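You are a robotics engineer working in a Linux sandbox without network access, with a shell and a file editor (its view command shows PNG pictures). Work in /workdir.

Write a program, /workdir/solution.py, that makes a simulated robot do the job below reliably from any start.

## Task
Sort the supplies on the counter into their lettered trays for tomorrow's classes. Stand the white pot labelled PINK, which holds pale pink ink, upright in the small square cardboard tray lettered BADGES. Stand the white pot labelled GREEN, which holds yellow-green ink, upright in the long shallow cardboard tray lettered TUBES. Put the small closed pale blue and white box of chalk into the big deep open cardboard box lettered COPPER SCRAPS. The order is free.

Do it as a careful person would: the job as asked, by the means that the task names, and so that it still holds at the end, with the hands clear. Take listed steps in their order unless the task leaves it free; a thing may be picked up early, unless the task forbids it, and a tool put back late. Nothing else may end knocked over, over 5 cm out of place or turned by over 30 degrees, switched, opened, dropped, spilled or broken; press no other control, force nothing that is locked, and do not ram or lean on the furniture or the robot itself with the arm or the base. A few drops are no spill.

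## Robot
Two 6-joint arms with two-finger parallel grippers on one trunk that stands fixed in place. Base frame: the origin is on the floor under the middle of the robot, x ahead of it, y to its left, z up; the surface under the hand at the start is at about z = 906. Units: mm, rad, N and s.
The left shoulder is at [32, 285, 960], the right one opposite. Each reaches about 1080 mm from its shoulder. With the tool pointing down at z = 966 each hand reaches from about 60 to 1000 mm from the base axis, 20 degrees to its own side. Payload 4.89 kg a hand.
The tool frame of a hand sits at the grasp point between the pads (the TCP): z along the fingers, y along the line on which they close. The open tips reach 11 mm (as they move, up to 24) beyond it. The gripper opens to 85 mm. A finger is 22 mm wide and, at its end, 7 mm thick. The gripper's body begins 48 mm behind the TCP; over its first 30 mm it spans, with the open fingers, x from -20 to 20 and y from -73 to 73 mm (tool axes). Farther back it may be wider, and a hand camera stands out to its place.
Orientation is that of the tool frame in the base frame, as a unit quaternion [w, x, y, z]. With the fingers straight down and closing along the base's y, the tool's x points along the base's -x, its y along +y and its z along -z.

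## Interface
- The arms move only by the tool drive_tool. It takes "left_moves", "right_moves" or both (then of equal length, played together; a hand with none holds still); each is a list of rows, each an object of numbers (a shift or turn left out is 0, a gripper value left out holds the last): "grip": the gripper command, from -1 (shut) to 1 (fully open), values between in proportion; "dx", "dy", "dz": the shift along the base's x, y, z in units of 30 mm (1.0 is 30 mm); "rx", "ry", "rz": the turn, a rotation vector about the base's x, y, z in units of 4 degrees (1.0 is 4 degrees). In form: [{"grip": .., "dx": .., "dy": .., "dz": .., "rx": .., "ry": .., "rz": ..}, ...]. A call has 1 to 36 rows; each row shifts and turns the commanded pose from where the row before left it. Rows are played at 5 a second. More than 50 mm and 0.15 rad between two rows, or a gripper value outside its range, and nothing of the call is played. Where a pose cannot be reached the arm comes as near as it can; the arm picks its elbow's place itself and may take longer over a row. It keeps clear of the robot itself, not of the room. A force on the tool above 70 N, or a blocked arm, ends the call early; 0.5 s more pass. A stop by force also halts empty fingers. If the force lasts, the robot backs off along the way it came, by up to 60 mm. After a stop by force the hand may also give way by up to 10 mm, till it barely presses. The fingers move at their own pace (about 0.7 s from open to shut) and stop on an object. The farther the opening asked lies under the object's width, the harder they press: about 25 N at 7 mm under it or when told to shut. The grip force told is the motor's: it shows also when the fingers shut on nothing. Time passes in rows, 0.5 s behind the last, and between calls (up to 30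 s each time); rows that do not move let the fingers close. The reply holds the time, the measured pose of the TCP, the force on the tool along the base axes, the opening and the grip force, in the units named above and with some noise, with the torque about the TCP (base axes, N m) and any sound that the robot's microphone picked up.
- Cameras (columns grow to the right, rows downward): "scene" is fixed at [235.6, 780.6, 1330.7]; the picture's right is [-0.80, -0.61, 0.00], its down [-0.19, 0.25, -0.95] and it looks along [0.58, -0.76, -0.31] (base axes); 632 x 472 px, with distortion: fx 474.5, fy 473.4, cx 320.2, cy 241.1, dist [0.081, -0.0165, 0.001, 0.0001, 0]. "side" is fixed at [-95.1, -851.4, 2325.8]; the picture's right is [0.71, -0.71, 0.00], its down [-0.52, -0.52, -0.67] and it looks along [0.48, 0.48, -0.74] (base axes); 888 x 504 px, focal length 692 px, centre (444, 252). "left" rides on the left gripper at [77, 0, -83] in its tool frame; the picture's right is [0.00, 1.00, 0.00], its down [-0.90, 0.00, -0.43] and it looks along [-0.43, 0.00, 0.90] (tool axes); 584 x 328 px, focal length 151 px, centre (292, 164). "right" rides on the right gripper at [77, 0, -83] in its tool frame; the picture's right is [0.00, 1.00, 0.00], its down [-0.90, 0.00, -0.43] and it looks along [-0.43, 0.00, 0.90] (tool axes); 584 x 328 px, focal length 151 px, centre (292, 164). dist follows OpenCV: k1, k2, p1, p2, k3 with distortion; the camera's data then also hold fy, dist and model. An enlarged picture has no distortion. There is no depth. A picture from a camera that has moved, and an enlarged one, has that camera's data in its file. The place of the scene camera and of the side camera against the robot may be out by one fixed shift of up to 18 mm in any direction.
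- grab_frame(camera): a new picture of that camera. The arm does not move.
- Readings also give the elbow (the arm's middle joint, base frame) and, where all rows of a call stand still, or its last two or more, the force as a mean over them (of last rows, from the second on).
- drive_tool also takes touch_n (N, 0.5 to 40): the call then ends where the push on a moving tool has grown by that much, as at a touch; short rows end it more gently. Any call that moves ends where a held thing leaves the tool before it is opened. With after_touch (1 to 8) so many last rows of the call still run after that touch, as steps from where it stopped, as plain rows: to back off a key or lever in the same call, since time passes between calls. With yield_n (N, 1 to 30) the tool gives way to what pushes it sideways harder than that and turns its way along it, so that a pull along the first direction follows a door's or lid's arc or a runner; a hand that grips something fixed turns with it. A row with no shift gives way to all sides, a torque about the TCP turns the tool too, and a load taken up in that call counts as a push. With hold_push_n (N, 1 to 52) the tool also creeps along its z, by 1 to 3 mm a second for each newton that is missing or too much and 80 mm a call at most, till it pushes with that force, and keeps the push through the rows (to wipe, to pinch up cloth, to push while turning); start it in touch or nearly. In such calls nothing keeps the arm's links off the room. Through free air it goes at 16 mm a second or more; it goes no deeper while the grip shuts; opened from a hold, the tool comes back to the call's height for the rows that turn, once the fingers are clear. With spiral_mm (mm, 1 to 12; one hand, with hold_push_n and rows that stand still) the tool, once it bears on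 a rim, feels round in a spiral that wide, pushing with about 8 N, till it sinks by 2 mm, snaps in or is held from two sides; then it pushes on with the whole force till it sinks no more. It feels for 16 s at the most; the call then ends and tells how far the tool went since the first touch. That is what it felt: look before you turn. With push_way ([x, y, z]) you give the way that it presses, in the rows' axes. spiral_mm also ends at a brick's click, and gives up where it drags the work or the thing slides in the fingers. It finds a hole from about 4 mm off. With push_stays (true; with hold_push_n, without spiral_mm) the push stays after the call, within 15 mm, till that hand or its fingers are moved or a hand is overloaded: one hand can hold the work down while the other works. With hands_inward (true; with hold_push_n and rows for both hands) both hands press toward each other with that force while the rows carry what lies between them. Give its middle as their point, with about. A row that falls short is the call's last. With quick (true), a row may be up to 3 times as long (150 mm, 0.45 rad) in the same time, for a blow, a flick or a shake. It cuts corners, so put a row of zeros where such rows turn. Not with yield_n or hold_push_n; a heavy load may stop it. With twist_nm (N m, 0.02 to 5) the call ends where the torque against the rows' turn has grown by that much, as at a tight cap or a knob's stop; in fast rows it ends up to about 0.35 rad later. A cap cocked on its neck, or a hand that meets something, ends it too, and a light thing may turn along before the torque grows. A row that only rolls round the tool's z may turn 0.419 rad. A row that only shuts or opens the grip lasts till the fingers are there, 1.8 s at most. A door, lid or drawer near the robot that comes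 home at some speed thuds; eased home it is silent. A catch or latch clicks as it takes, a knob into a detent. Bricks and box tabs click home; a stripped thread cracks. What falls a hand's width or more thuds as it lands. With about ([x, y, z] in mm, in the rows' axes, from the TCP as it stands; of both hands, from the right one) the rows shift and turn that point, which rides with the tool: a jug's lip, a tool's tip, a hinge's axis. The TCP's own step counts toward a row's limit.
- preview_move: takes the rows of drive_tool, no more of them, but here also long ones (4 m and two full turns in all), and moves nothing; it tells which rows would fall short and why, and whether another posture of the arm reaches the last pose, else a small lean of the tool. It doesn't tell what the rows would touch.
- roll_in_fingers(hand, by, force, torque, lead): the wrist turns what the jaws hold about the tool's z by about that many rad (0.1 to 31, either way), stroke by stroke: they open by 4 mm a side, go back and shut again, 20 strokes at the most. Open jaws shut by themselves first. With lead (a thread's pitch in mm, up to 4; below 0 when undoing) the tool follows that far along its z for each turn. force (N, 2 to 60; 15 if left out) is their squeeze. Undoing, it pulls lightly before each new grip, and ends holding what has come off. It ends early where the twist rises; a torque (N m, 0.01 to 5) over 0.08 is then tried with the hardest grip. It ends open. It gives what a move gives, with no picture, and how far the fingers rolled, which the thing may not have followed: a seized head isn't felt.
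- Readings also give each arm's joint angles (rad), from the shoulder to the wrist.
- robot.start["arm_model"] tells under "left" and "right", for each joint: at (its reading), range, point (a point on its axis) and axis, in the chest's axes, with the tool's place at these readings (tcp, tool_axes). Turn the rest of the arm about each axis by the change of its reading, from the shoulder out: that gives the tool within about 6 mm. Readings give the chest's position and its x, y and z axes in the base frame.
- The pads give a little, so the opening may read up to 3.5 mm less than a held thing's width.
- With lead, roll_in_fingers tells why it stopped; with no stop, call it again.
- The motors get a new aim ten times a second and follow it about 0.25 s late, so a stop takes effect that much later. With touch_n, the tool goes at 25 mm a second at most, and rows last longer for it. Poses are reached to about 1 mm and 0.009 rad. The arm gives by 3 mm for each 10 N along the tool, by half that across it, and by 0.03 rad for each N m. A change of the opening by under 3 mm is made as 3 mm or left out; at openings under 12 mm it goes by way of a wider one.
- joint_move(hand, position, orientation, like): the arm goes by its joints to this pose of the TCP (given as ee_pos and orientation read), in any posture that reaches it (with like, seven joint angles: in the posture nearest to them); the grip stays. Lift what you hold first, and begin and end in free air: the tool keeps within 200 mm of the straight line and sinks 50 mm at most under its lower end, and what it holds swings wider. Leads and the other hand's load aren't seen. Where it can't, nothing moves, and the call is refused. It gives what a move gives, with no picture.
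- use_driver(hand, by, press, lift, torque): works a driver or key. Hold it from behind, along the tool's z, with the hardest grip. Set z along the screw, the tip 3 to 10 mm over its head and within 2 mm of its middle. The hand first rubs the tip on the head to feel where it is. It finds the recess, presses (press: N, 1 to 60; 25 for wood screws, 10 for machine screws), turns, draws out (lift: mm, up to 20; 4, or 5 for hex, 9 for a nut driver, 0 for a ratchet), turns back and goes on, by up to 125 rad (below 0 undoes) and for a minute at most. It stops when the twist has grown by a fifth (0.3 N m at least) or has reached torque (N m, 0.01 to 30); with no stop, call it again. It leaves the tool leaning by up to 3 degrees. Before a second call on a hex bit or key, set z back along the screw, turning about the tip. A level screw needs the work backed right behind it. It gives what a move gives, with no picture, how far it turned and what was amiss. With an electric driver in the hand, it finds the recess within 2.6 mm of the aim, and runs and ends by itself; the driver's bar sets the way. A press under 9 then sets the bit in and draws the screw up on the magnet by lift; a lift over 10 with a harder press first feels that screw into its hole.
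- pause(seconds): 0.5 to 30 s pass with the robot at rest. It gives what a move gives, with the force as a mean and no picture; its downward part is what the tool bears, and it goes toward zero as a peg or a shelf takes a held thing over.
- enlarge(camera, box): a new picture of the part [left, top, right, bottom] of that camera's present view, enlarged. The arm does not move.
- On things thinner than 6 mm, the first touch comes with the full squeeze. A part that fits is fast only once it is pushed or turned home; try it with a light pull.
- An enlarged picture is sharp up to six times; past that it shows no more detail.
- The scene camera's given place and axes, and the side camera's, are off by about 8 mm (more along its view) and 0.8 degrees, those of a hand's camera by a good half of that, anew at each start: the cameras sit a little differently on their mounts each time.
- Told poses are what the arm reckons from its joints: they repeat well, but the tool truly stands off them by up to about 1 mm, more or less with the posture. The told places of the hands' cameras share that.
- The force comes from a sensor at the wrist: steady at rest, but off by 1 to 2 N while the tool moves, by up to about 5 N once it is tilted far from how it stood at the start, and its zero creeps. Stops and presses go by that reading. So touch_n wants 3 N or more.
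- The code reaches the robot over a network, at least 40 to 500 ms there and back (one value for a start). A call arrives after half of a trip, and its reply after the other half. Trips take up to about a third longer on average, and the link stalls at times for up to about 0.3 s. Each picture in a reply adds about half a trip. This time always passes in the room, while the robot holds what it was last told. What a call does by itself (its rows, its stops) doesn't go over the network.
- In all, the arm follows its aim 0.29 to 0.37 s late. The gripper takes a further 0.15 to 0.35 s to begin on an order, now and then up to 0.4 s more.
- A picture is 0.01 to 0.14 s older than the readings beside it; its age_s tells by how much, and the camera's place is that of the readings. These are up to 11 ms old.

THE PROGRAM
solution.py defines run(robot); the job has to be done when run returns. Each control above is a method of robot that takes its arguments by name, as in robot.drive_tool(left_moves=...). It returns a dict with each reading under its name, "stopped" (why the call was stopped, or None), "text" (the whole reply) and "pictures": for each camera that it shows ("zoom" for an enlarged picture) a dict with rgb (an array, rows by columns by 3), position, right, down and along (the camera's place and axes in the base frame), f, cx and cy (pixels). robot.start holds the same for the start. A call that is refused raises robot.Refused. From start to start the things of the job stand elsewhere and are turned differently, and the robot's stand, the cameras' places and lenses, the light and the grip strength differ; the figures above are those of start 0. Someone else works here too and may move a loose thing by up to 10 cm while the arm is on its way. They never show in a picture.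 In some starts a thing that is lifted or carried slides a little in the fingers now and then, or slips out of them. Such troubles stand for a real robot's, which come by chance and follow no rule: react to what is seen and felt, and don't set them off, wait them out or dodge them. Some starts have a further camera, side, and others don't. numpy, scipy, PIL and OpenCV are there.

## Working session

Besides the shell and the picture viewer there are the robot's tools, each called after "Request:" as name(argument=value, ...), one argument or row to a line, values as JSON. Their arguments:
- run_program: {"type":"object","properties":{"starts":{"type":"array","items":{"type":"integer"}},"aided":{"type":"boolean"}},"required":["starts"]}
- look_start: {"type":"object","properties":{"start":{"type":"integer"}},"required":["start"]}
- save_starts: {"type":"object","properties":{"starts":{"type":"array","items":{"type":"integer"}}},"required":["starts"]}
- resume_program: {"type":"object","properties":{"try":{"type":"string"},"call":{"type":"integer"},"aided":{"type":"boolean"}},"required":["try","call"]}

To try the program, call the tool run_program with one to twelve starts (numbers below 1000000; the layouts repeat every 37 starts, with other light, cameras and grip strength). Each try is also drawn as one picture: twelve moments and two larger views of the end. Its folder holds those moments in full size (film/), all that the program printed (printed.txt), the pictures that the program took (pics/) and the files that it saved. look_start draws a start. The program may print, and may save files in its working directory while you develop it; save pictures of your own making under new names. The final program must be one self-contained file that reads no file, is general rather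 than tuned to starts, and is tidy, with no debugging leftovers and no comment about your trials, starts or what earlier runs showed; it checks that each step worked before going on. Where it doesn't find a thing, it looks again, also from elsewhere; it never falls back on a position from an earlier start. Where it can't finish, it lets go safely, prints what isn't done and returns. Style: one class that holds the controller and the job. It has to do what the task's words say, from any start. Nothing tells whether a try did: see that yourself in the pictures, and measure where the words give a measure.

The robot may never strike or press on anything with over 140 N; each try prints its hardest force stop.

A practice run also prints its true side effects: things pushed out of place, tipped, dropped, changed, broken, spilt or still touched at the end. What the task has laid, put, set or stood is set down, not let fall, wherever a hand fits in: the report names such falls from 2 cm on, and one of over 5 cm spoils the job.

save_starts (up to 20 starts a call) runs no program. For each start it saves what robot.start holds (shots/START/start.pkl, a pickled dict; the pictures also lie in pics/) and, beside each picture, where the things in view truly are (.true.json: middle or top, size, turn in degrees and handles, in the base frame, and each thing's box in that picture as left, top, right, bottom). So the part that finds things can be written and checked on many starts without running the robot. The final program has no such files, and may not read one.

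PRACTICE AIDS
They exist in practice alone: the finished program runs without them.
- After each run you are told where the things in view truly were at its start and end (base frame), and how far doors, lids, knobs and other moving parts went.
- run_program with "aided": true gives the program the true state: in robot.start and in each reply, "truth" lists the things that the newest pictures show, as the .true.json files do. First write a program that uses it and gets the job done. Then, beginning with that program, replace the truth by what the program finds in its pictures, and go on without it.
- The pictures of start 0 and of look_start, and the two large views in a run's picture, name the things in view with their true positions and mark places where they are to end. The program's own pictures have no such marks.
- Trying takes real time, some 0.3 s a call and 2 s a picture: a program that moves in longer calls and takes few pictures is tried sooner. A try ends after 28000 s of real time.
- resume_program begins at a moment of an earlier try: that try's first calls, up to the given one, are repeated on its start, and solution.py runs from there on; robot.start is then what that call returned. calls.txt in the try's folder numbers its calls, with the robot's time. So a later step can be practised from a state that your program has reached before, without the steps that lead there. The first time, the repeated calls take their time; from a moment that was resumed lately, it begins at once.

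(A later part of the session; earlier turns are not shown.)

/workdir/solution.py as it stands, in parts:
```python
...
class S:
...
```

View /workdir/dev/m1.png

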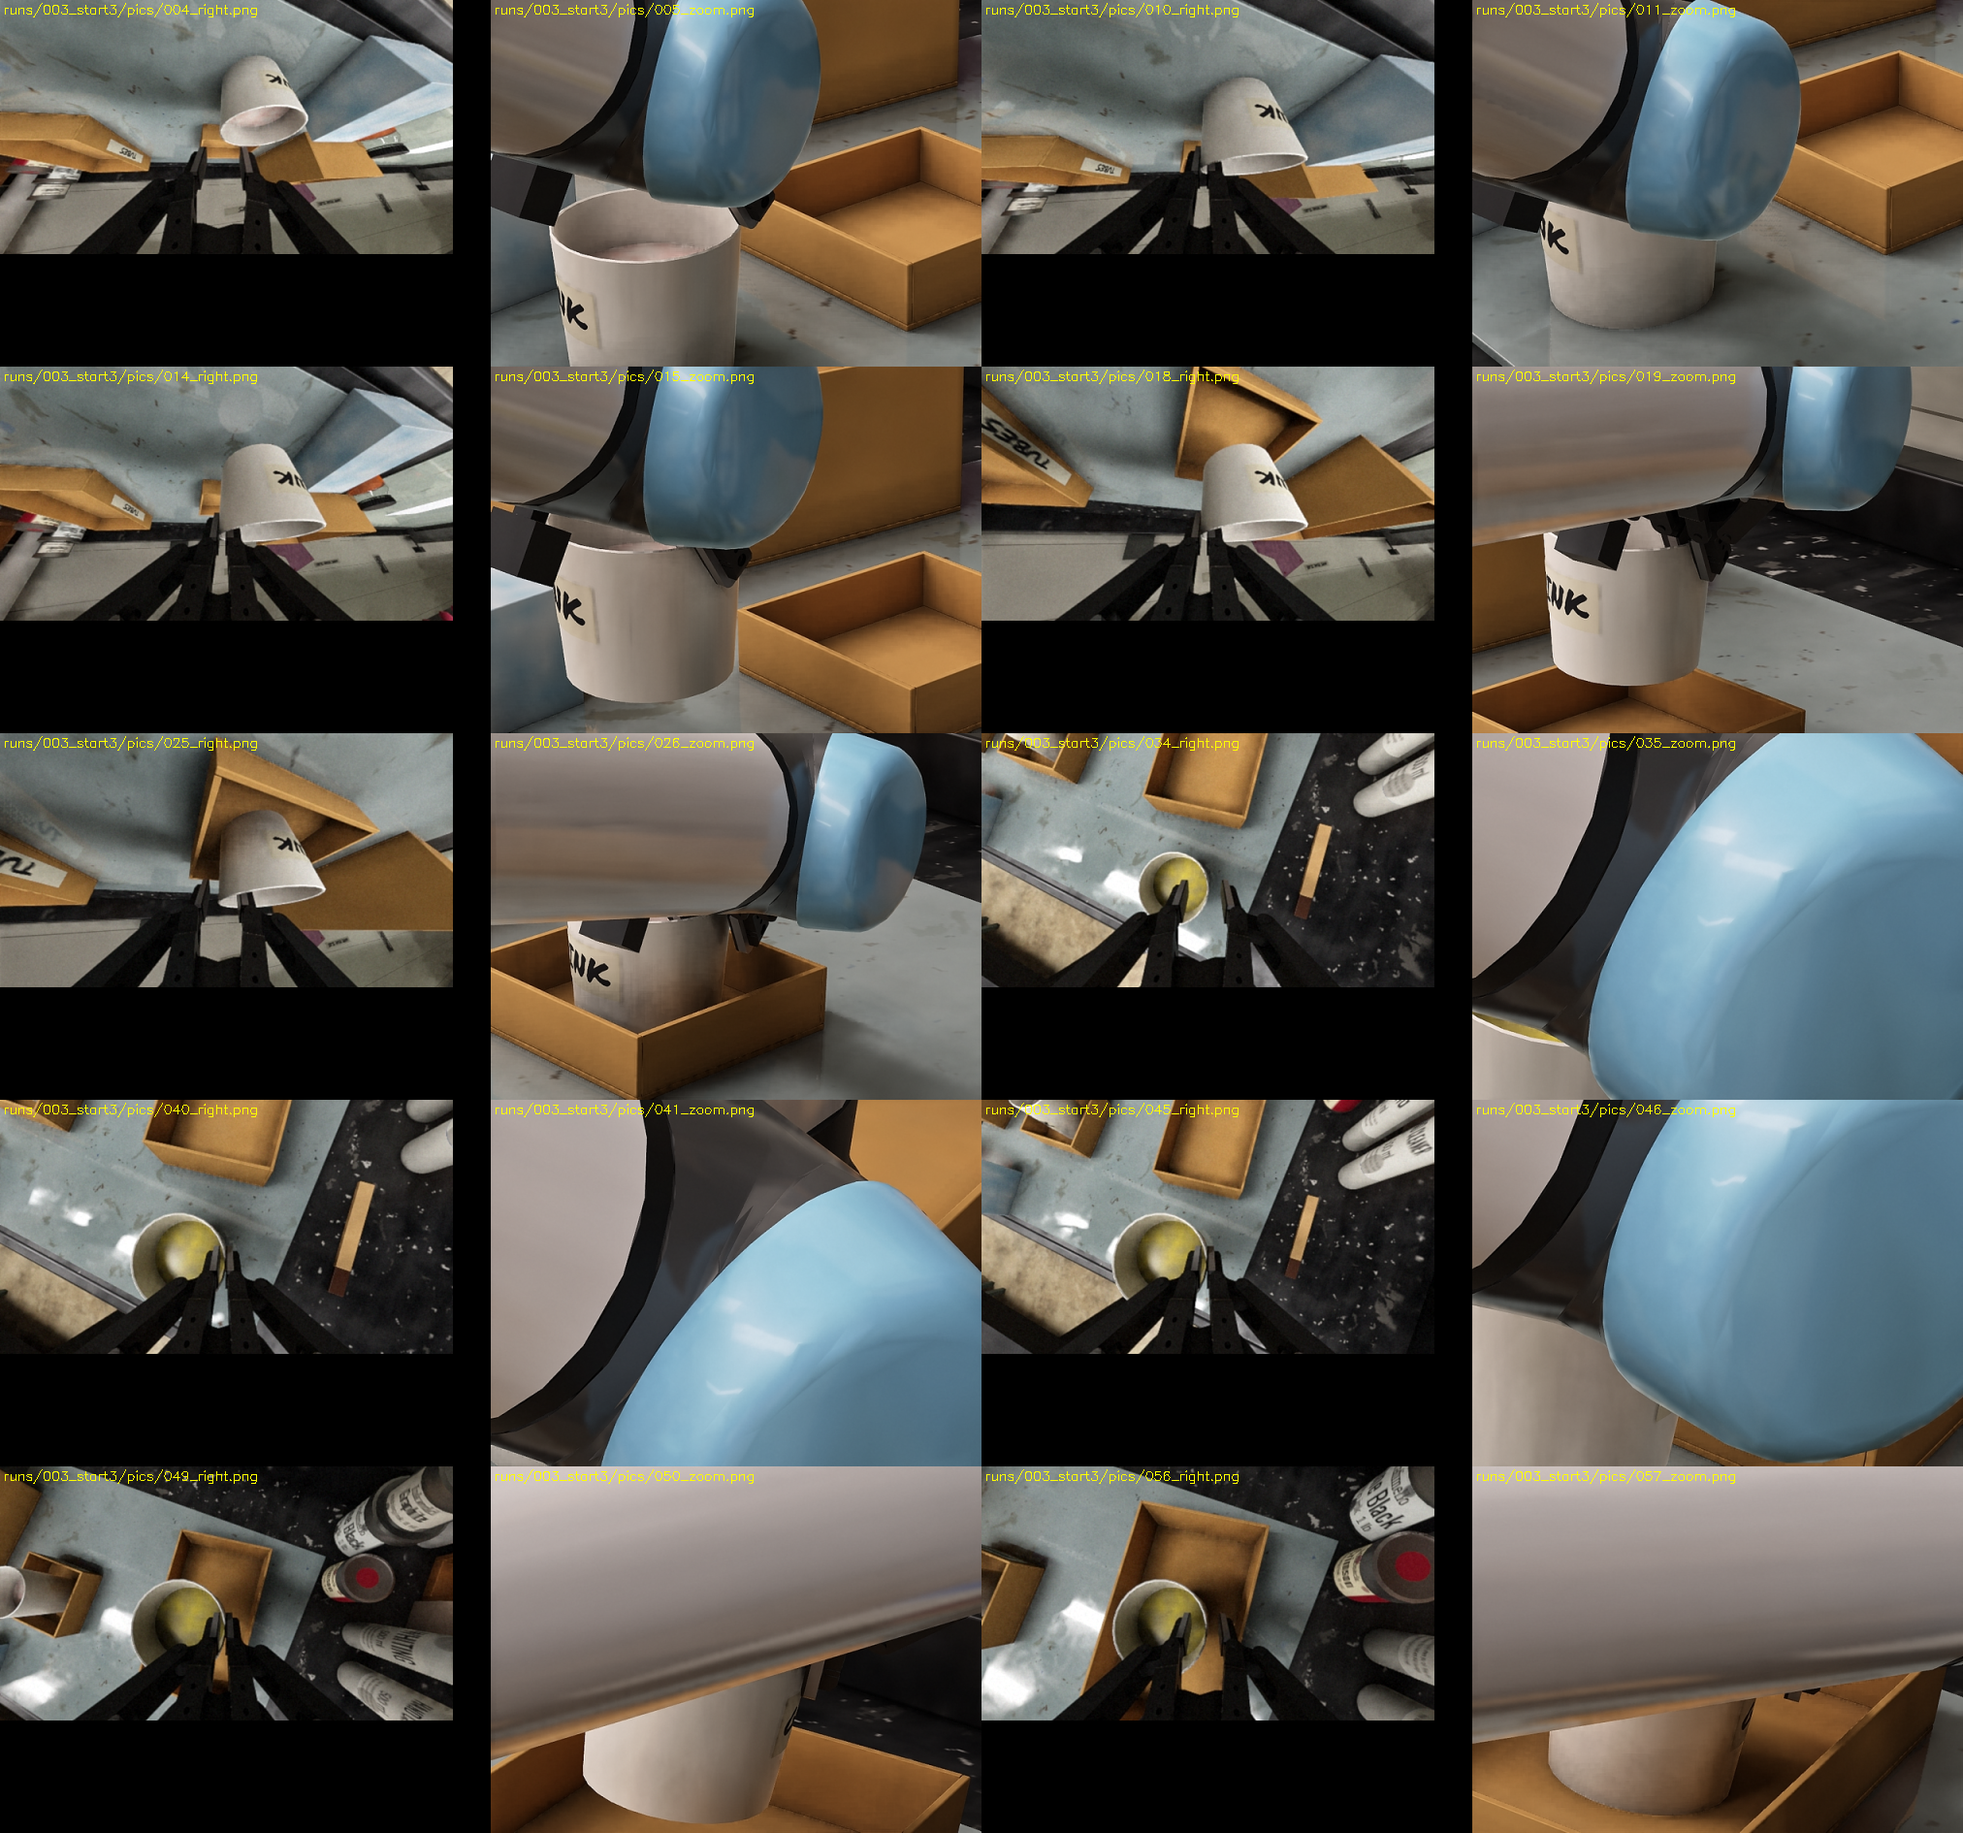

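```bash
cd /workdir; cat > dev/core.py <<'E'
"""Sorts two ink pots and a box of chalk into their cardboard trays."""
import itertools
from types import SimpleNamespace

import cv2
import numpy as np
from scipy.spatial.transform import Rotation

COUNTER = 906.0
CARD = 4.0
JOB = {"pink pot": "BADGES tray", "green pot": "TUBES tray", "chalk box": "COPPER SCRAPS box"}
SIZES = {"COPPER SCRAPS box": (300, 250, 125), "TUBES tray": (300, 180, 50), "BADGES tray": (150, 150, 40),
         "green pot": (94, 94, 80), "pink pot": (94, 94, 80), "chalk box": (120, 80, 75),
         "pigment jar": (60, 60, 95)}
ROUND = ("green pot", "pink pot", "pigment jar")
HANDS = ("left", "right")
HOOD = ((850.0, -2000.0, 1405.0), (820.0, 470.0, 1220.0))
UPPER_ARM, FOREARM, WRIST_SIDE, WRIST_LINK, TOOL = 425.0, 392.0, 127.0, 100.0, 242.0
FINGERS_DOWN = np.diag([-1.0, 1.0, -1.0])
OPEN, POT_OPEN = 85.0, 36.0
PARK = {"left": (480, 480, 1200, 0, 0.3, 0), "right": (480, -480, 1200, 0, 0.3, 0)}
LOOKOUTS = ({"left": (630, 170, 1260, 0, 0.45, 0), "right": (630, -270, 1260, 0, 0.45, 0)},
            {"left": (720, 330, 1230, -0.5, 0.4, 0), "right": (760, -90, 1230, -0.2, 0.4, 0)},
            {"left": (560, 20, 1200, 0, 0.15, 0), "right": (600, -450, 1200, 0.3, 0.15, 0)})


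def unit(v):
    return v / np.linalg.norm(v, axis=-1, keepdims=True)


def turned(xy, angle):
    c, s = np.cos(angle), np.sin(angle)
    return np.stack([c * xy[..., 0] - s * xy[..., 1], s * xy[..., 0] + c * xy[..., 1]], -1)


def wrapped(angle, period=2 * np.pi):
    return (angle + period / 2) % period - period / 2


def tool_axes(pose):
    angles = np.asarray(pose, float)[..., [3, 5, 4]] * [1, 1, -1]
    return Rotation.from_euler("ZXY", angles).as_matrix() @ FINGERS_DOWN


def tip_reach(opening):
    return np.interp(opening, [0, 20, 40, 60, 85], [24, 24, 22.5, 19, 11])


class Sorter:
    def __init__(self, robot):
        self.robot = robot
        self.state = robot.start
        self.things = {}
        self.pose = {hand: np.zeros(6) for hand in HANDS}
        self.base = {hand: np.add(robot.start["arm_model"][hand]["point"][0], robot.start["chest position"])
                     for hand in HANDS}
        self.read(robot.start)

    # Motion

    def read(self, reply):
        self.state = reply
        for hand in HANDS:
            w, x, y, z = reply[hand + "_orientation"]
            axes = Rotation.from_quat([x, y, z, w]).as_matrix()
            yaw, roll, pitch = Rotation.from_matrix(axes @ FINGERS_DOWN).as_euler("ZXY")
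            joints = reply[hand + "_joint angles"]
            wound = (joints[0] - joints[-1]) * (1 if hand == "right" else -1)
            self.pose[hand] = np.r_[reply[hand + "_ee_pos"], wound + wrapped(yaw - wound), -pitch, roll]

    def move(self, paths, step=40.0, turn=0.13, **options):
        tracks = {}
        for hand, path in paths.items():
            path = np.vstack([self.pose[hand], path])
            legs = np.diff(path, axis=0)
            rows = np.maximum(np.linalg.norm(legs[:, :3], axis=1) / step, np.abs(legs[:, 3:]).sum(1) / turn)
            tracks[hand] = path, np.r_[0, np.cumsum(rows + 1e-6)]
        count = int(np.ceil(max(marks[-1] for _, marks in tracks.values()))) + 2
        pace = np.minimum(np.minimum(np.arange(count), np.arange(count)[::-1]) + 1, 3)
        progress = np.r_[0, np.cumsum(pace)] / pace.sum()
        moves = {}
        for hand, (path, marks) in tracks.items():
            poses = np.column_stack([np.interp(progress * marks[-1], marks, column) for column in path.T])
            axes = tool_axes(poses)
            turns = Rotation.from_matrix(axes[1:] @ axes[:-1].transpose(0, 2, 1)).as_rotvec(degrees=True)
            moves[hand + "_moves"] = [dict(zip(("dx", "dy", "dz", "rx", "ry", "rz"), row.tolist()))
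                                      for row in np.c_[np.diff(poses[:, :3], axis=0) / 30, turns / 4]]
        for first in range(0, count, 36):
            self.read(self.robot.drive_tool(**{key: rows[first:first + 36] for key, rows in moves.items()}, **options))
            if self.state["stopped"]:
                return False
        return all(np.linalg.norm(self.pose[hand][:3] - path[-1, :3]) < 6 for hand, (path, _) in tracks.items())

    def rise(self, hand, height, **options):
        return self.move({hand: self.pose[hand] + [0, 0, height, 0, 0, 0]}, **options)

    def grip(self, hand, opening):
        self.read(self.robot.drive_tool(**{hand + "_moves": [{"grip": 2 * opening / OPEN - 1}, {}, {}]}))
        return self.state[hand + "_opening"]

    # Planning

    def arm_balls(self, hand, poses):
        axes = tool_axes(poses)
        inward = WRIST_SIDE if hand == "right" else -WRIST_SIDE
        wrist = poses[:, :3] - TOOL * axes[:, :, 2]
        out = wrist - self.base[hand]
        heading = np.arctan2(out[:, 1], out[:, 0]) - np.arcsin(np.clip(inward / np.hypot(out[:, 0], out[:, 1]), -1, 1))
        across = np.column_stack([-np.sin(heading), np.cos(heading), 0 * heading])
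        link = unit(np.cross(axes[:, :, 2], across))
        knee = wrist - WRIST_LINK * link
        cuff = knee - inward * across
        span = np.linalg.norm(cuff - self.base[hand], axis=1, keepdims=True)
        chord = (cuff - self.base[hand]) / span
        along = (span ** 2 + UPPER_ARM ** 2 - FOREARM ** 2) / (2 * span)
        elbow = self.base[hand] + along * chord + np.sqrt(np.maximum(UPPER_ARM ** 2 - along ** 2, 0)) * np.cross(chord, across)
        roll = np.arctan2(-(axes[:, :, 1] * link).sum(1), -(axes[:, :, 0] * link).sum(1))
        wound = poses[:, 3] - heading
        slack = np.where(np.abs(wound + wrapped(roll - wound)) < 2.88, UPPER_ARM + FOREARM - span[:, 0], -99)
        centres = [wrist - 15 * axes[:, :, 2], knee, cuff] + [cuff + t * (elbow - cuff) for t in (0.15, 0.3, 0.45, 0.6, 0.75)]
        return np.stack(centres, 1), np.array([55, 55, 55, 42, 42, 42, 42, 42.0]), slack

    @staticmethod
    def hand_balls(poses, opening):
        tip, half = tip_reach(opening), opening / 2
        balls = [(0, 0, z, 40) for z in (-88, -120, -160, -200)] + [(83, 0, -96, 24), (55, 0, -110, 14)]
        for x, y in itertools.product((-1, 1), repeat=2):
            balls += [(6 * x, (half + 3) * y, tip - 5, 6), (5 * x, (half + 6) * y, tip - 18, 8),
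                      (5 * x, (half + 7) * y, tip - 32, 8), (6 * x, (half + 19) * y, tip - 52, 12),
                      (6 * x, (48 + half / 3) * y, -90, 13), (6 * x, (34 + 2 * half / 3) * y, tip / 2 - 71, 12)]
        balls = np.array(balls, float)
        return poses[:, None, :3] + balls[:, :3] @ tool_axes(poses).transpose(0, 2, 1), balls[:, 3]

    @staticmethod
    def outside(thing, xy):
        local = turned(xy - thing.xy, -thing.yaw)
        if thing.name in ROUND:
            return np.linalg.norm(local, axis=-1) - thing.size[0] / 2
        beyond = np.abs(local) - np.divide(thing.size[:2], 2)
        return np.linalg.norm(np.maximum(beyond, 0), axis=-1) + np.minimum(beyond.max(-1), 0)

    @staticmethod
    def outline(name, size, spacing):
        if name in ROUND:
            angles = np.linspace(0, 2 * np.pi, int(np.pi * size[0] / spacing), endpoint=False)
            normals = np.column_stack([np.cos(angles), np.sin(angles)])
            return normals * size[0] / 2, normals
        points, normals = [], []
        for side in range(4):
            depth, width = size[side % 2], size[1 - side % 2]
            count = int(width / spacing)
            along = ((np.arange(count) + 0.5) / count - 0.5) * width
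            points.append(turned(np.column_stack([0 * along + depth / 2, along]), side * np.pi / 2))
            normals.append(turned(np.tile([1.0, 0.0], (count, 1)), side * np.pi / 2))
        return np.vstack(points), np.vstack(normals)

    def pose_cost(self, hand, poses, opening, item):
        arm, arm_radii, slack = self.arm_balls(hand, poses)
        tool, tool_radii = self.hand_balls(poses, opening)
        centres, radii = np.concatenate([arm, tool], 1), np.r_[arm_radii, tool_radii]
        gaps = [centres[..., 2] - COUNTER] + [np.linalg.norm(np.maximum(corner - centres, 0), axis=-1) for corner in HOOD]
        for thing in self.things.values():
            if thing.name != item.name:
                beside = self.outside(thing, centres[..., :2])
                if thing.name in JOB.values():
                    beside = np.maximum(beside, -beside - CARD)
                gaps.append(np.hypot(np.maximum(beside, 0), np.maximum(centres[..., 2] - thing.top, 0)))
        gap = (np.min(gaps, 0) - radii).min(1)
        cost = (np.maximum(30 - gap, 0) / 8) ** 2 + (np.maximum(30 - slack, 0) / 12) ** 2
        return np.where((gap > 0) & (slack > 3), cost, np.inf)

    @staticmethod
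    def grasp_poses(item, xy, top, yaws, pitch, side):
        if item.name in ROUND:
            offset = np.array([13 * np.tan(pitch) - 24 * np.sin(pitch), -43.5 * side])
            z = top - 26 + 24 * np.cos(pitch) + 11 * abs(np.sin(pitch))
        else:
            offset, z = np.array([5 * np.sin(pitch), 0]), top - 13
        return np.column_stack([xy + turned(offset, yaws), 0 * yaws + z, yaws, 0 * yaws + pitch, 0 * yaws + 0.06 * side])

    def best_place(self, hand, item, pitch, side, from_yaw):
        tray = self.things[JOB[item.name]]
        room = np.divide(tray.size[:2], 2) - CARD - item.size[1] / 2 - 12
        grid = np.array(list(itertools.product(np.linspace(-1, 1, 7), np.linspace(-1, 1, 5), np.arange(-4, 4, 0.15))))
        grid = grid[np.cos(grid[:, 2]) * np.sign(pitch) > 0.3]
        spots, yaws = tray.xy + turned(grid[:, :2] * room, tray.yaw), grid[:, 2]
        rim = spots[:, None] + turned(self.outline(item.name, item.size, 15)[0], yaws[:, None])
        spare = -self.outside(tray, rim).max(1) - CARD
        poses = self.grasp_poses(item, spots, COUNTER + CARD + item.size[2], yaws, pitch, side)
        opening = POT_OPEN if item.name in ROUND else OPEN
        cost = self.pose_cost(hand, poses, opening, item)
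        cost += self.pose_cost(hand, poses + [0, 0, tray.size[2] + 20, 0, 0, 0], opening, item)
        cost += (np.maximum(40 - spare, 0) / 10) ** 2 + 0.3 * (grid[:, :2] ** 2).sum(1) + 0.5 * (yaws - from_yaw) ** 2
        best = np.argmin(np.where(spare > 8, cost, np.inf))
        return cost[best], poses[best]

    def route(self, hand, start, goal, opening, load=None, bend=0.0):
        share = np.linspace(0, 1, 50)
        poses = start + (goal - start) * share[:, None]
        poses[:, :2] += np.outer(bend * np.sin(np.pi * share), turned(goal[:2] - start[:2], np.pi / 2))
        centres, radii = self.hand_balls(poses, opening)
        if load:
            foot = load.xy + turned(self.outline(load.name, load.size, 15)[0], load.yaw) - start[:2]
            foot = poses[:, None, :2] + turned(foot, poses[:, 3:4] - start[3])
            height = np.broadcast_to(poses[:, 2:3] - start[2] + load.top - load.size[2], foot.shape[:2])
            centres, radii = np.concatenate([centres, np.dstack([foot, height])], 1), np.r_[radii, np.zeros(foot.shape[1])]
        lift = (COUNTER + 20 + radii - centres[..., 2]).max(1)
        for thing in self.things.values():
            if not (load and thing.name == load.name):
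                near = self.outside(thing, centres[..., :2]) < radii + 25
                lift = np.maximum(lift, np.where(near, thing.top + 20 + radii - centres[..., 2], 0).max(1))
        way = np.r_[0, np.cumsum(np.linalg.norm(np.diff(poses * [1, 1, 0, 100, 100, 0], axis=0), axis=1))]
        poses[:, 2] += (np.maximum(lift, 0) - 1.5 * np.abs(way[:, None] - way)).max(1)
        return poses

    def plan(self, item, hands=HANDS):
        pot = item.name in ROUND
        opening = POT_OPEN if pot else OPEN
        yaws = np.arange(-4, 4, 0.1) if pot else wrapped(item.yaw, np.pi) + np.pi * np.arange(-1, 2)
        plans = []
        for hand, lean, sign, side in itertools.product(hands, (20, 28, 36, 44) if pot else (12, 20, 28, 36),
                                                        (-1,) if pot else (-1, 1), (-1, 1) if pot else (0,)):
            pitch = np.radians(lean) * sign
            poses = self.grasp_poses(item, item.xy, item.top, yaws, pitch, side)
            cost = self.pose_cost(hand, poses, opening, item) + self.pose_cost(hand, poses + [0, 0, 60, 0, 0, 0], opening, item)
            cost += 0.1 * np.abs(yaws - self.pose[hand][3]) + 1 - sign * np.cos(yaws) + (lean / 30) ** 2
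            for half in (yaws < 0, yaws >= 0):
                best = np.argmin(np.where(half, cost, np.inf))
                if half[best] and np.isfinite(cost[best]):
                    place_cost, place = self.best_place(hand, item, pitch, side, yaws[best])
                    plans.append(SimpleNamespace(item=item, hand=hand, pitch=pitch, side=side, opening=opening,
                                                 grasp=poses[best], place=place, cost=cost[best] + place_cost))
        plans = sorted((plan for plan in plans if np.isfinite(plan.cost)), key=lambda plan: plan.cost)[:6]
        for plan in plans:
            cost, plan.path = self.carry_route(plan, plan.grasp, item)
            plan.cost += cost
        return min((plan for plan in plans if np.isfinite(plan.cost)), key=lambda plan: plan.cost, default=None)

    def carry_route(self, plan, start, load):
        options = []
        for bend in (0, -0.2, 0.2, -0.4, 0.4):
            path = self.route(plan.hand, start, plan.place, plan.opening, load, bend)
            cost = self.pose_cost(plan.hand, path, plan.opening, load).max()
            options.append((0.3 * cost + (path[:, 2].mean() - plan.grasp[2]) / 10 + 2 * abs(bend), path))
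        return min(options, key=lambda option: option[0])

    # The job

    def travel(self, goals):
        return self.move({hand: np.vstack([self.route(hand, self.pose[hand], np.array(goal, float),
                                                      self.state[hand + "_opening"]), goal])
                          for hand, goal in goals.items()})

    def in_place(self, name):
        item, tray = self.things.get(name), self.things.get(JOB[name])
        return bool(item and tray and self.outside(tray, item.xy) < -38)

    def transfer(self, plan):
        hand, name = plan.hand, plan.item.name
        other = HANDS[hand == "left"]
        pot = name in ROUND
        hover = np.array([0, 0, 50 if pot else 45, 0, 0, 0])
        self.travel({other: PARK[other]})
        self.grip(hand, plan.opening)
        for _ in range(4):
            self.travel({hand: plan.grasp + hover})
            self.look(hand, "hover " + name)
            plan = self.plan(self.things[name], (hand,))
            if not plan:
                return
            if np.linalg.norm((plan.grasp + hover - self.pose[hand]) * [1, 1, 1, 50, 50, 50]) < 12:
                break
        self.move({hand: plan.grasp + hover / 1.3})
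        if not self.move({hand: plan.grasp}, step=5, touch_n=5):
            self.rise(hand, 50)
            return
        self.grip(hand, 0 if pot else 75)
        if not self.move({hand: plan.path}, step=20, turn=0.1):
            self.look(hand, "lost " + name)
            self.grip(hand, plan.opening)
            self.rise(hand, 50)
            return
        self.look(hand, "over " + name)
        _, place = self.best_place(hand, plan.item, plan.pitch, plan.side, self.pose[hand][3])
        self.move({hand: [np.r_[place[:2], self.pose[hand][2], place[3:]], place + [0, 0, 30, 0, 0, 0]]}, step=15)
        self.move({hand: place - [0, 0, 8, 0, 0, 0]}, step=3, touch_n=3)
        self.grip(hand, plan.opening)
        self.rise(hand, 50 if pot else 100, step=20)
        self.look(hand, "after " + name)

    def work(self):
        for attempt in range(7):
            self.survey(attempt)
            plans = [self.plan(self.things[name]) for name in JOB if not self.in_place(name)]
            plans = [plan for plan in plans if plan]
            if not plans:
                break
            self.transfer(min(plans, key=lambda plan: plan.cost))
        print({name: self.in_place(name) for name in JOB})


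def run(robot):
    Sorter(robot).work()
E
cat > dev/aided.py <<'E'


import pickle
class Aided(Sorter):
    def __init__(s,robot):
        s.rec=[];s.T={};s.quiet=True
        super().__init__(robot);s.quiet=False
    def truth(s,reply):
        for t in reply['truth']:
            n={'badge box':'BADGES tray','tube box':'TUBES tray','small cardboard box':'COPPER SCRAPS box'}.get(t['name'],t['name'])
            c=np.array(t.get('centre',t.get('top')))
            if n=='mixing pot':
                if 'pink pot' not in s.T: n='pink pot'
                elif 'green pot' not in s.T: n='green pot'
                else:
                    P=[u for u in reply['truth'] if u['name']=='mixing pot']
                    n=('pink pot','green pot')[P.index(t)] if len(P)==2 else min(('pink pot','green pot'),key=lambda k:np.linalg.norm(s.T[k].xy-c[:2]))
            if n in SIZES:
                new=SimpleNamespace(name=n,xy=c[:2],yaw=np.radians(t['yaw']),size=SIZES[n],top=t['foot_top_z'][1] if 'centre' in t else 906+SIZES[n][2],tilt=t.get('tilt',0),z=c[2])
                old=s.T.get(n)
                if old and (np.linalg.norm(old.xy-new.xy)>2 or abs(old.top-new.top)>1.5):
                    h=min(HANDS,key=lambda h:np.linalg.norm(s.pose[h][:3]-c))
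                    print('      ~',n,c,t['yaw'],'tilt',new.tilt,'rel',np.r_[turned(c[:2]-s.pose[h][:2],-s.pose[h][3]),c[2]-s.pose[h][2]].round(0))
                s.T[n]=new
    def read(s,r):
        old={h:s.pose[h].copy() for h in HANDS};o=s.state
        super().read(r)
        for h in HANDS:
            if not s.quiet and (np.abs(old[h]-s.pose[h]).max()>0.6 or abs(o[h+'_opening']-r[h+'_opening'])>1):
                print(r['time'],h,s.pose[h][:3].round(0),s.pose[h][3:].round(2),'F',r[h+'_ft_force'],'o',r[h+'_opening'],r[h+'_grasp_force'])
        x=[l[:150] for l in r['text'].split('\n') if not l.startswith(('left_','right_','time','chest','left joints','right joints'))]
        if x: print('   !!',x)
        s.truth(r)
    def snap(s,hand,tag,box=None):
        r=s.robot.enlarge(camera=hand,box=box) if box else s.robot.grab_frame(camera=hand)
        s.truth(r);p=dict(list(r['pictures'].values())[0]);p['rgb']=cv2.imencode('.png',p['rgb'])[1]
        s.rec.append(dict(tag=tag,hand=hand,box=box,pic=p,pose=s.pose[hand].copy(),opening=s.state[hand+'_opening'],truth=dict(s.T)))
        s.things=dict(s.T)
    def look(s,hand,tag):
        print('look',tag)
        s.snap(hand,tag)
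        if tag=='hover chalk box': s.snap(hand,tag,[146,100,438,264])
    def survey(s,k):
        for j,L in enumerate(LOOKOUTS[:3 if k==0 else 1]):
            for h in HANDS:
                if s.state[h+'_opening']<84: s.grip(h,85)
            s.travel(L)
            for h in HANDS:
                s.snap(h,'survey%d.%d'%(k,j))
                if j==0: s.snap(h,'survey%d.%d'%(k,j),[146,60,438,224])
def run(robot):
    s=Aided(robot)
    try: s.work()
    finally: pickle.dump(s.rec,open('rec.pkl','wb'))
E
cat dev/core.py dev/aided.py > solution.py
cat > dev/plantest.py <<'E'
import sys,pickle,json,glob,time,numpy as np
sys.path.insert(0,'/workdir')
import solution as S
np.set_printoptions(suppress=True,linewidth=200)
for s in sorted(int(p.split('/')[1]) for p in glob.glob('shots/*')):
    d=pickle.load(open(f'shots/{s}/start.pkl','rb'))
    T=json.load(open(f'shots/{s}/pics/000_side.true.json'))['things']
    jar=[t for t in T if t['name']=='pigment jar'][0]['centre']
    T.append(dict(name='small cardboard box',top=[jar[0]+245,jar[1]+59,910],yaw=180))
    d['truth']=T
    a=S.Aided(S.SimpleNamespace(start=d));a.things=dict(a.T)
    if s==0:
        for h in S.HANDS: print(a.arm_balls(h,a.pose[h][None])[0][0,:3],d['arm_model'][h]['point'][4:])
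    out=[]
    for n in S.JOB:
        t=time.time();p=a.plan(a.things[n])
        out.append('NONE' if p is None else '%s %3.0f s%2d yaw %5.2f>%5.2f c%5.1f h%3.0f'%(p.hand[0],np.degrees(p.pitch),p.side,p.grasp[3],p.place[3],p.cost,p.path[:,2].max()-p.grasp[2]))
    print(s,' | '.join(out),'%.1fs'%(time.time()-t))
E
python3 dev/plantest.py
```

```text
[[ 528.1         187.4        1416.9       ]
 [ 430.42146328  208.82203224 1401.9       ]
 [ 457.62744423  332.87377387 1401.9       ]] [[455.4, 332.3, 442.0], [430.1, 207.8, 442.0], [528.1, 187.8, 342.0]]
[[ 657.51399949 -326.6        1352.599486  ]
 [ 557.64475698 -320.93556896 1337.79919469]
 [ 550.45091523 -447.73165976 1337.79919469]] [[549.2, -446.0, 377.8], [557.7, -319.3, 377.8], [657.4, -326.1, 277.7]]
0 l -20 s-1 yaw  2.30> 2.45 c  8.0 h 60 | r -20 s-1 yaw -3.00>-2.80 c  5.5 h 70 | l -36 s 0 yaw -2.01>-2.65 c 16.8 h145 1.5s
1 l -20 s-1 yaw  2.20> 2.45 c  8.2 h 60 | r -20 s-1 yaw  2.60> 2.60 c  7.2 h 70 | l -36 s 0 yaw -2.62>-2.80 c 15.4 h145 1.1s
2 r -28 s 1 yaw -2.70>-2.35 c 10.8 h 70 | r -20 s 1 yaw -3.00>-2.80 c  6.2 h 70 | l  36 s 0 yaw -0.51> 0.50 c 16.9 h145 1.0s
3 l -20 s-1 yaw  2.40> 2.45 c  8.8 h 60 | r -20 s-1 yaw  2.70> 2.60 c  7.1 h 70 | l -36 s 0 yaw -2.98>-2.65 c 12.6 h145 1.5s
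4 l -20 s-1 yaw  2.30> 2.30 c  8.1 h 60 | r -36 s 1 yaw -3.00>-2.65 c  6.6 h 70 | l  36 s 0 yaw  0.58> 0.35 c 12.6 h145 1.4s
5 r -44 s 1 yaw -2.60>-2.35 c  9.3 h 60 | r -44 s 1 yaw -2.80>-2.80 c  7.3 h 70 | l -36 s 0 yaw  1.80> 2.75 c 13.2 h145 1.8s
6 l -36 s 1 yaw -3.00>-3.10 c 10.9 h 60 | r -20 s 1 yaw -2.70>-2.65 c  6.3 h 70 | l -28 s 0 yaw  2.09> 2.90 c 16.8 h145 2.0s
7 l -20 s 1 yaw -2.60>-3.10 c  8.1 h 60 | r -28 s-1 yaw  2.80> 2.75 c  7.1 h 70 | l  36 s 0 yaw  0.17> 0.35 c 11.7 h145 1.5s
8 r -44 s 1 yaw -2.60>-2.50 c 16.8 h 60 | r -20 s 1 yaw -3.00>-2.95 c  5.9 h 70 | l -36 s 0 yaw -2.72>-2.80 c 13.3 h145 1.2s
9 r -44 s-1 yaw  3.00> 2.90 c 12.1 h 95 | r -36 s 1 yaw -2.70>-2.65 c  7.0 h 70 | l -36 s 0 yaw -2.39>-2.65 c 15.7 h145 1.5s
10 l -36 s-1 yaw  2.10> 2.15 c  8.3 h 60 | r -20 s-1 yaw  2.60> 2.75 c  6.0 h 70 | l -28 s 0 yaw  2.27> 2.90 c 19.7 h145 0.6s
11 l -20 s 1 yaw -3.00>-2.65 c  7.9 h 60 | r -28 s-1 yaw  2.70> 2.90 c  6.9 h 70 | l  36 s 0 yaw  0.14> 0.35 c 13.2 h145 1.0s
12 l -28 s 1 yaw -3.00>-2.50 c  8.0 h 60 | r -20 s-1 yaw  2.60> 2.60 c  5.8 h 70 | l -36 s 0 yaw -2.60>-2.80 c 14.1 h145 0.8s
13 l -44 s 1 yaw -3.00>-2.80 c 10.3 h 70 | r -28 s 1 yaw -3.00>-2.65 c  6.7 h 70 | l  36 s 0 yaw -0.65> 0.05 c 19.2 h145 0.9s
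14 r -28 s-1 yaw  2.80> 3.05 c  9.2 h 95 | r -28 s-1 yaw  2.90> 2.75 c  6.6 h 70 | l  36 s 0 yaw -0.16> 0.35 c 12.6 h145 0.8s
15 l -28 s 1 yaw -3.20>-2.80 c  8.7 h 60 | r -20 s 1 yaw -2.80>-2.50 c  7.8 h 70 | l  36 s 0 yaw -0.47> 0.35 c 12.8 h145 0.7s
16 r -44 s 1 yaw -2.50>-2.35 c  9.8 h 60 | r -20 s 1 yaw -2.80>-2.50 c  7.4 h 70 | l -36 s 0 yaw -2.88>-2.65 c 16.9 h145 0.8s
17 l -20 s-1 yaw  2.30> 2.45 c  8.5 h 60 | r -20 s-1 yaw -3.00>-2.80 c  6.3 h 70 | l -36 s 0 yaw -2.76>-2.80 c 12.3 h145 1.0s
18 l -20 s 1 yaw  2.40> 2.60 c  8.6 h 60 | r -20 s 1 yaw  3.00> 2.90 c  5.8 h 70 | l -36 s 0 yaw -0.37>-2.20 c 26.6 h145 0.3s
19 l -36 s-1 yaw  2.30> 2.15 c 10.4 h 70 | r -20 s-1 yaw  2.80> 2.75 c  7.7 h 70 | l -36 s 0 yaw -3.14>-2.80 c 14.0 h145 0.8s
```

```bash
cd /workdir; python3 - <<'E'
s=open('dev/aided.py').read()
s=s.replace("""    s=Aided(robot)
    try: s.work()
""","""    import contextlib
    try:
        with open('log.txt','w') as f, contextlib.redirect_stdout(f):
            np.set_printoptions(suppress=True,linewidth=200)
            s=Aided(robot);s.work()
""")
open('dev/aided.py','w').write(s)
E
cat dev/core.py dev/aided.py > solution.py
```

```text
(no output)
```

Request:
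run_program(
  starts=[0,1,2,5,8,9,10,13,14,18],
  aided=true,
)

```text
start 0: the program ran to its end; ended at 157 s after 71 calls; force stops 0; side effects: none; picture: runs/004_start0/film.png
truly, at the start (base frame, mm): mixing pot middle [662.0, -60.0, 946.0], turned 168.0 degrees; badge box top [934.0, 80.0, 910.0], turned 1.0 degrees; mixing pot middle [678.0, -402.0, 946.0], turned 158.0 degrees; tube box top [972.0, -199.0, 910.0], turned -13.0 degrees; chalk box middle [714.0, 131.0, 943.0], turned 65.0 degrees; small cardboard box top [950.0, 320.0, 910.0], turned 180.0 degrees; pigment jar middle [705.0, 261.0, 953.0], turned 180.0 degrees; tube box middle [972.0, -199.0, 931.0], turned -13.0 degrees; stirring stick middle [830.0, -630.0, 902.0], turned -175.0 degrees; newsprint pad middle [785.0, -430.0, 722.0], turned -84.0 degrees
truly, at the end (base frame, mm): mixing pot middle [936.0, 81.0, 950.0], turned 177.0 degrees; badge box top [934.0, 80.0, 910.0], turned 1.0 degrees; mixing pot middle [946.0, -191.0, 950.0], turned 168.0 degrees; tube box top [972.0, -199.0, 910.0], turned -13.0 degrees; chalk box middle [949.0, 319.0, 952.0], turned 19.0 degrees; small cardboard box top [950.0, 320.0, 910.0], turned 180.0 degrees; pigment jar middle [705.0, 261.0, 953.0], turned 180.0 degrees
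truly, parts that move: eleventh small brayer roller turns from 0 (shut) to 360 (open) degrees: -0 at the start, -0 to -0 on the way, -0 at the end

start 1: the program ran to its end; ended at 144 s after 73 calls; force stops 0; side effects: none; picture: runs/004_start1/film.png
truly, at the start (base frame, mm): mixing pot middle [697.0, -182.0, 946.0], turned 131.0 degrees; badge box top [914.0, 32.0, 910.0], turned 6.0 degrees; mixing pot middle [671.0, -378.0, 946.0], turned 3.0 degrees; tube box top [948.0, -333.0, 910.0], turned -132.0 degrees; chalk box middle [743.0, 46.0, 943.0], turned 30.0 degrees; small cardboard box top [950.0, 270.0, 910.0], turned 180.0 degrees; pigment jar middle [705.0, 211.0, 953.0], turned 180.0 degrees
truly, at the end (base frame, mm): mixing pot middle [914.0, 31.0, 950.0], turned 139.0 degrees; badge box top [914.0, 32.0, 910.0], turned 6.0 degrees; mixing pot middle [951.0, -335.0, 950.0], turned -2.0 degrees; tube box top [948.0, -333.0, 910.0], turned -132.0 degrees; chalk box middle [984.0, 269.0, 951.0], turned 3.0 degrees; small cardboard box top [950.0, 270.0, 910.0], turned 180.0 degrees; pigment jar middle [705.0, 211.0, 953.0], turned 180.0 degrees; small brayer middle [866.0, 519.0, 1357.0], turned 90.0 degrees
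truly, parts that move: eleventh small brayer roller turns from 0 (shut) to 360 (open) degrees: -0 at the start, -0 to -0 on the way, -0 at the end

start 2: the program ran to its end; ended at 142 s after 75 calls; force stops 0; side effects: none; picture: runs/004_start2/film.png
truly, at the start (base frame, mm): mixing pot middle [724.0, -202.0, 946.0], turned -101.0 degrees; badge box top [924.0, 33.0, 910.0], turned 85.0 degrees; mixing pot middle [729.0, -432.0, 946.0], turned -60.0 degrees; tube box top [1029.0, -313.0, 910.0], turned 161.0 degrees; chalk box middle [753.0, -65.0, 943.0], turned 151.0 degrees; small cardboard box top [1000.0, 320.0, 910.0], turned 180.0 degrees; pigment jar middle [755.0, 261.0, 953.0], turned 180.0 degrees
truly, at the end (base frame, mm): mixing pot middle [925.0, 33.0, 950.0], turned -81.0 degrees; badge box top [924.0, 33.0, 910.0], turned 85.0 degrees; mixing pot middle [977.0, -294.0, 950.0], turned -47.0 degrees; tube box top [1029.0, -313.0, 910.0], turned 161.0 degrees; chalk box middle [1001.0, 320.0, 952.0], turned -151.0 degrees; small cardboard box top [1000.0, 320.0, 910.0], turned 180.0 degrees; pigment jar middle [755.0, 261.0, 953.0], turned 180.0 degrees

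start 5: the program ran to its end; ended at 155 s after 73 calls; force stops 0; side effects: none; picture: runs/004_start5/film.png
truly, at the start (base frame, mm): mixing pot middle [696.0, -153.0, 946.0], turned 87.0 degrees; badge box top [991.0, -21.0, 910.0], turned -179.0 degrees; mixing pot middle [772.0, -311.0, 946.0], turned -144.0 degrees; tube box top [1087.0, -331.0, 910.0], turned -103.0 degrees; chalk box middle [648.0, 129.0, 943.0], turned -77.0 degrees; pigment jar middle [705.0, 261.0, 953.0], turned 180.0 degrees
truly, at the end (base frame, mm): mixing pot middle [991.0, -22.0, 950.0], turned 108.0 degrees; badge box top [991.0, -21.0, 910.0], turned -179.0 degrees; mixing pot middle [1081.0, -360.0, 950.0], turned -147.0 degrees; tube box top [1087.0, -331.0, 910.0], turned -103.0 degrees; chalk box middle [951.0, 319.0, 952.0], turned -23.0 degrees; pigment jar middle [705.0, 261.0, 953.0], turned 180.0 degrees

start 8: the program ran to its end; ended at 173 s after 73 calls; force stops 0; side effects: none; picture: runs/004_start8/film.png
truly, at the start (base frame, mm): mixing pot middle [655.0, -167.0, 946.0], turned -88.0 degrees; badge box top [1058.0, -77.0, 910.0], turned 153.0 degrees; mixing pot middle [696.0, -509.0, 946.0], turned -115.0 degrees; tube box top [969.0, -416.0, 910.0], turned 154.0 degrees; chalk box middle [724.0, 37.0, 943.0], turned 24.0 degrees; small cardboard box top [950.0, 270.0, 910.0], turned 180.0 degrees; pigment jar middle [705.0, 211.0, 953.0], turned 180.0 degrees
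truly, at the end (base frame, mm): mixing pot middle [1053.0, -80.0, 950.0], turned -77.0 degrees; badge box top [1058.0, -77.0, 910.0], turned 153.0 degrees; mixing pot middle [971.0, -416.0, 950.0], turned -110.0 degrees; tube box top [969.0, -416.0, 910.0], turned 154.0 degrees; chalk box middle [951.0, 270.0, 952.0], turned 19.0 degrees; small cardboard box top [950.0, 270.0, 910.0], turned 180.0 degrees; pigment jar middle [705.0, 211.0, 953.0], turned 180.0 degrees

start 9: the program ran to its end; ended at 157 s after 71 calls; force stops 0; side effects: none; picture: runs/004_start9/film.png
truly, at the start (base frame, mm): mixing pot middle [655.0, -65.0, 946.0], turned -180.0 degrees; badge box top [976.0, 6.0, 910.0], turned -63.0 degrees; mixing pot middle [768.0, -193.0, 946.0], turned -168.0 degrees; tube box top [1045.0, -284.0, 910.0], turned 133.0 degrees; chalk box middle [760.0, 80.0, 943.0], turned -137.0 degrees; small cardboard box top [950.0, 320.0, 910.0], turned 180.0 degrees; pigment jar middle [705.0, 261.0, 953.0], turned 180.0 degrees; stirring stick middle [830.0, -630.0, 902.0], turned -175.0 degrees
truly, at the end (base frame, mm): mixing pot middle [977.0, 6.0, 950.0], turned 174.0 degrees; badge box top [976.0, 6.0, 910.0], turned -63.0 degrees; mixing pot middle [1050.0, -283.0, 950.0], turned -159.0 degrees; tube box top [1045.0, -285.0, 910.0], turned 133.0 degrees; chalk box middle [982.0, 321.0, 951.0], turned -160.0 degrees; small cardboard box top [950.0, 320.0, 910.0], turned 180.0 degrees; pigment jar middle [705.0, 261.0, 953.0], turned 180.0 degrees

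start 10: the program ran to its end; ended at 153 s after 73 calls; force stops 0; side effects: none; picture: runs/004_start10/film.png
truly, at the start (base frame, mm): mixing pot middle [678.0, -263.0, 946.0], turned 24.0 degrees; badge box top [987.0, 68.0, 910.0], turned -8.0 degrees; mixing pot middle [757.0, -435.0, 946.0], turned 163.0 degrees; tube box top [1008.0, -288.0, 910.0], turned 119.0 degrees; chalk box middle [814.0, 93.0, 943.0], turned 130.0 degrees; small cardboard box top [950.0, 320.0, 910.0], turned 180.0 degrees; pigment jar middle [705.0, 261.0, 953.0], turned 180.0 degrees; stirring stick middle [830.0, -630.0, 902.0], turned -175.0 degrees; newsprint pad middle [785.0, -430.0, 722.0], turned -84.0 degrees
truly, at the end (base frame, mm): mixing pot middle [988.0, 68.0, 950.0], turned 27.0 degrees; badge box top [987.0, 68.0, 910.0], turned -8.0 degrees; mixing pot middle [981.0, -236.0, 950.0], turned 167.0 degrees; tube box top [1008.0, -288.0, 910.0], turned 119.0 degrees; chalk box middle [920.0, 320.0, 952.0], turned 166.0 degrees; small cardboard box top [950.0, 320.0, 910.0], turned 180.0 degrees; pigment jar middle [705.0, 261.0, 953.0], turned 180.0 degrees
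truly, parts that move: eleventh small brayer roller turns from 0 (shut) to 360 (open) degrees: -0 at the start, -0 to -0 on the way, -0 at the end

start 13: the program ran to its end; ended at 156 s after 94 calls; force stops 0; side effects: none; picture: runs/004_start13/film.png
truly, at the start (base frame, mm): mixing pot middle [732.0, -205.0, 946.0], turned 1.0 degrees; badge box top [980.0, 11.0, 910.0], turned -119.0 degrees; mixing pot middle [856.0, -466.0, 946.0], turned -1.0 degrees; tube box top [1045.0, -239.0, 910.0], turned -11.0 degrees; chalk box middle [734.0, -18.0, 943.0], turned -37.0 degrees; small cardboard box top [1000.0, 270.0, 910.0], turned 180.0 degrees; pigment jar middle [755.0, 211.0, 953.0], turned -180.0 degrees
truly, at the end (base frame, mm): mixing pot middle [982.0, 13.0, 950.0], turned 14.0 degrees; badge box top [980.0, 11.0, 910.0], turned -119.0 degrees; mixing pot middle [988.0, -229.0, 950.0], turned 18.0 degrees; tube box top [1045.0, -239.0, 910.0], turned -11.0 degrees; chalk box middle [1034.0, 270.0, 951.0], turned 3.0 degrees; pigment jar middle [755.0, 211.0, 953.0], turned -180.0 degrees

start 14: the program ran to its end; ended at 141 s after 71 calls; force stops 0; side effects: none; picture: runs/004_start14/film.png
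truly, at the start (base frame, mm): mixing pot middle [640.0, -291.0, 946.0], turned -171.0 degrees; badge box top [920.0, 21.0, 910.0], turned 129.0 degrees; mixing pot middle [778.0, -246.0, 946.0], turned 142.0 degrees; tube box top [1043.0, -318.0, 910.0], turned -116.0 degrees; chalk box middle [692.0, 52.0, 943.0], turned -9.0 degrees; small cardboard box top [950.0, 320.0, 910.0], turned 180.0 degrees; pigment jar middle [705.0, 261.0, 953.0], turned -180.0 degrees
truly, at the end (base frame, mm): mixing pot middle [920.0, 21.0, 950.0], turned -157.0 degrees; badge box top [920.0, 21.0, 910.0], turned 129.0 degrees; mixing pot middle [1031.0, -344.0, 950.0], turned 133.0 degrees; tube box top [1043.0, -318.0, 910.0], turned -116.0 degrees; chalk box middle [983.0, 321.0, 951.0], turned 20.0 degrees; small cardboard box top [950.0, 320.0, 910.0], turned 180.0 degrees; pigment jar middle [705.0, 261.0, 953.0], turned -180.0 degrees
truly, parts that move: eleventh small brayer roller turns from 0 (shut) to 360 (open) degrees: -0 at the start, -0 to -0 on the way, -0 at the end

start 18: the program ran to its end; ended at 150 s after 73 calls; force stops 0; side effects: none; picture: runs/004_start18/film.png
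truly, at the start (base frame, mm): mixing pot middle [674.0, -23.0, 946.0], turned -129.0 degrees; badge box top [881.0, 73.0, 910.0], turned -65.0 degrees; mixing pot middle [650.0, -232.0, 946.0], turned -108.0 degrees; tube box top [936.0, -293.0, 910.0], turned -103.0 degrees; chalk box middle [686.0, 211.0, 943.0], turned -21.0 degrees; pigment jar middle [705.0, 311.0, 953.0], turned 180.0 degrees
truly, at the end (base frame, mm): mixing pot middle [880.0, 72.0, 950.0], turned -118.0 degrees; badge box top [881.0, 73.0, 910.0], turned -65.0 degrees; mixing pot middle [937.0, -293.0, 950.0], turned -116.0 degrees; tube box top [936.0, -293.0, 910.0], turned -103.0 degrees; chalk box middle [951.0, 371.0, 952.0], turned -151.0 degrees; pigment jar middle [705.0, 311.0, 953.0], turned 180.0 degrees; badge box middle [881.0, 73.0, 926.0], turned -65.0 degrees
```

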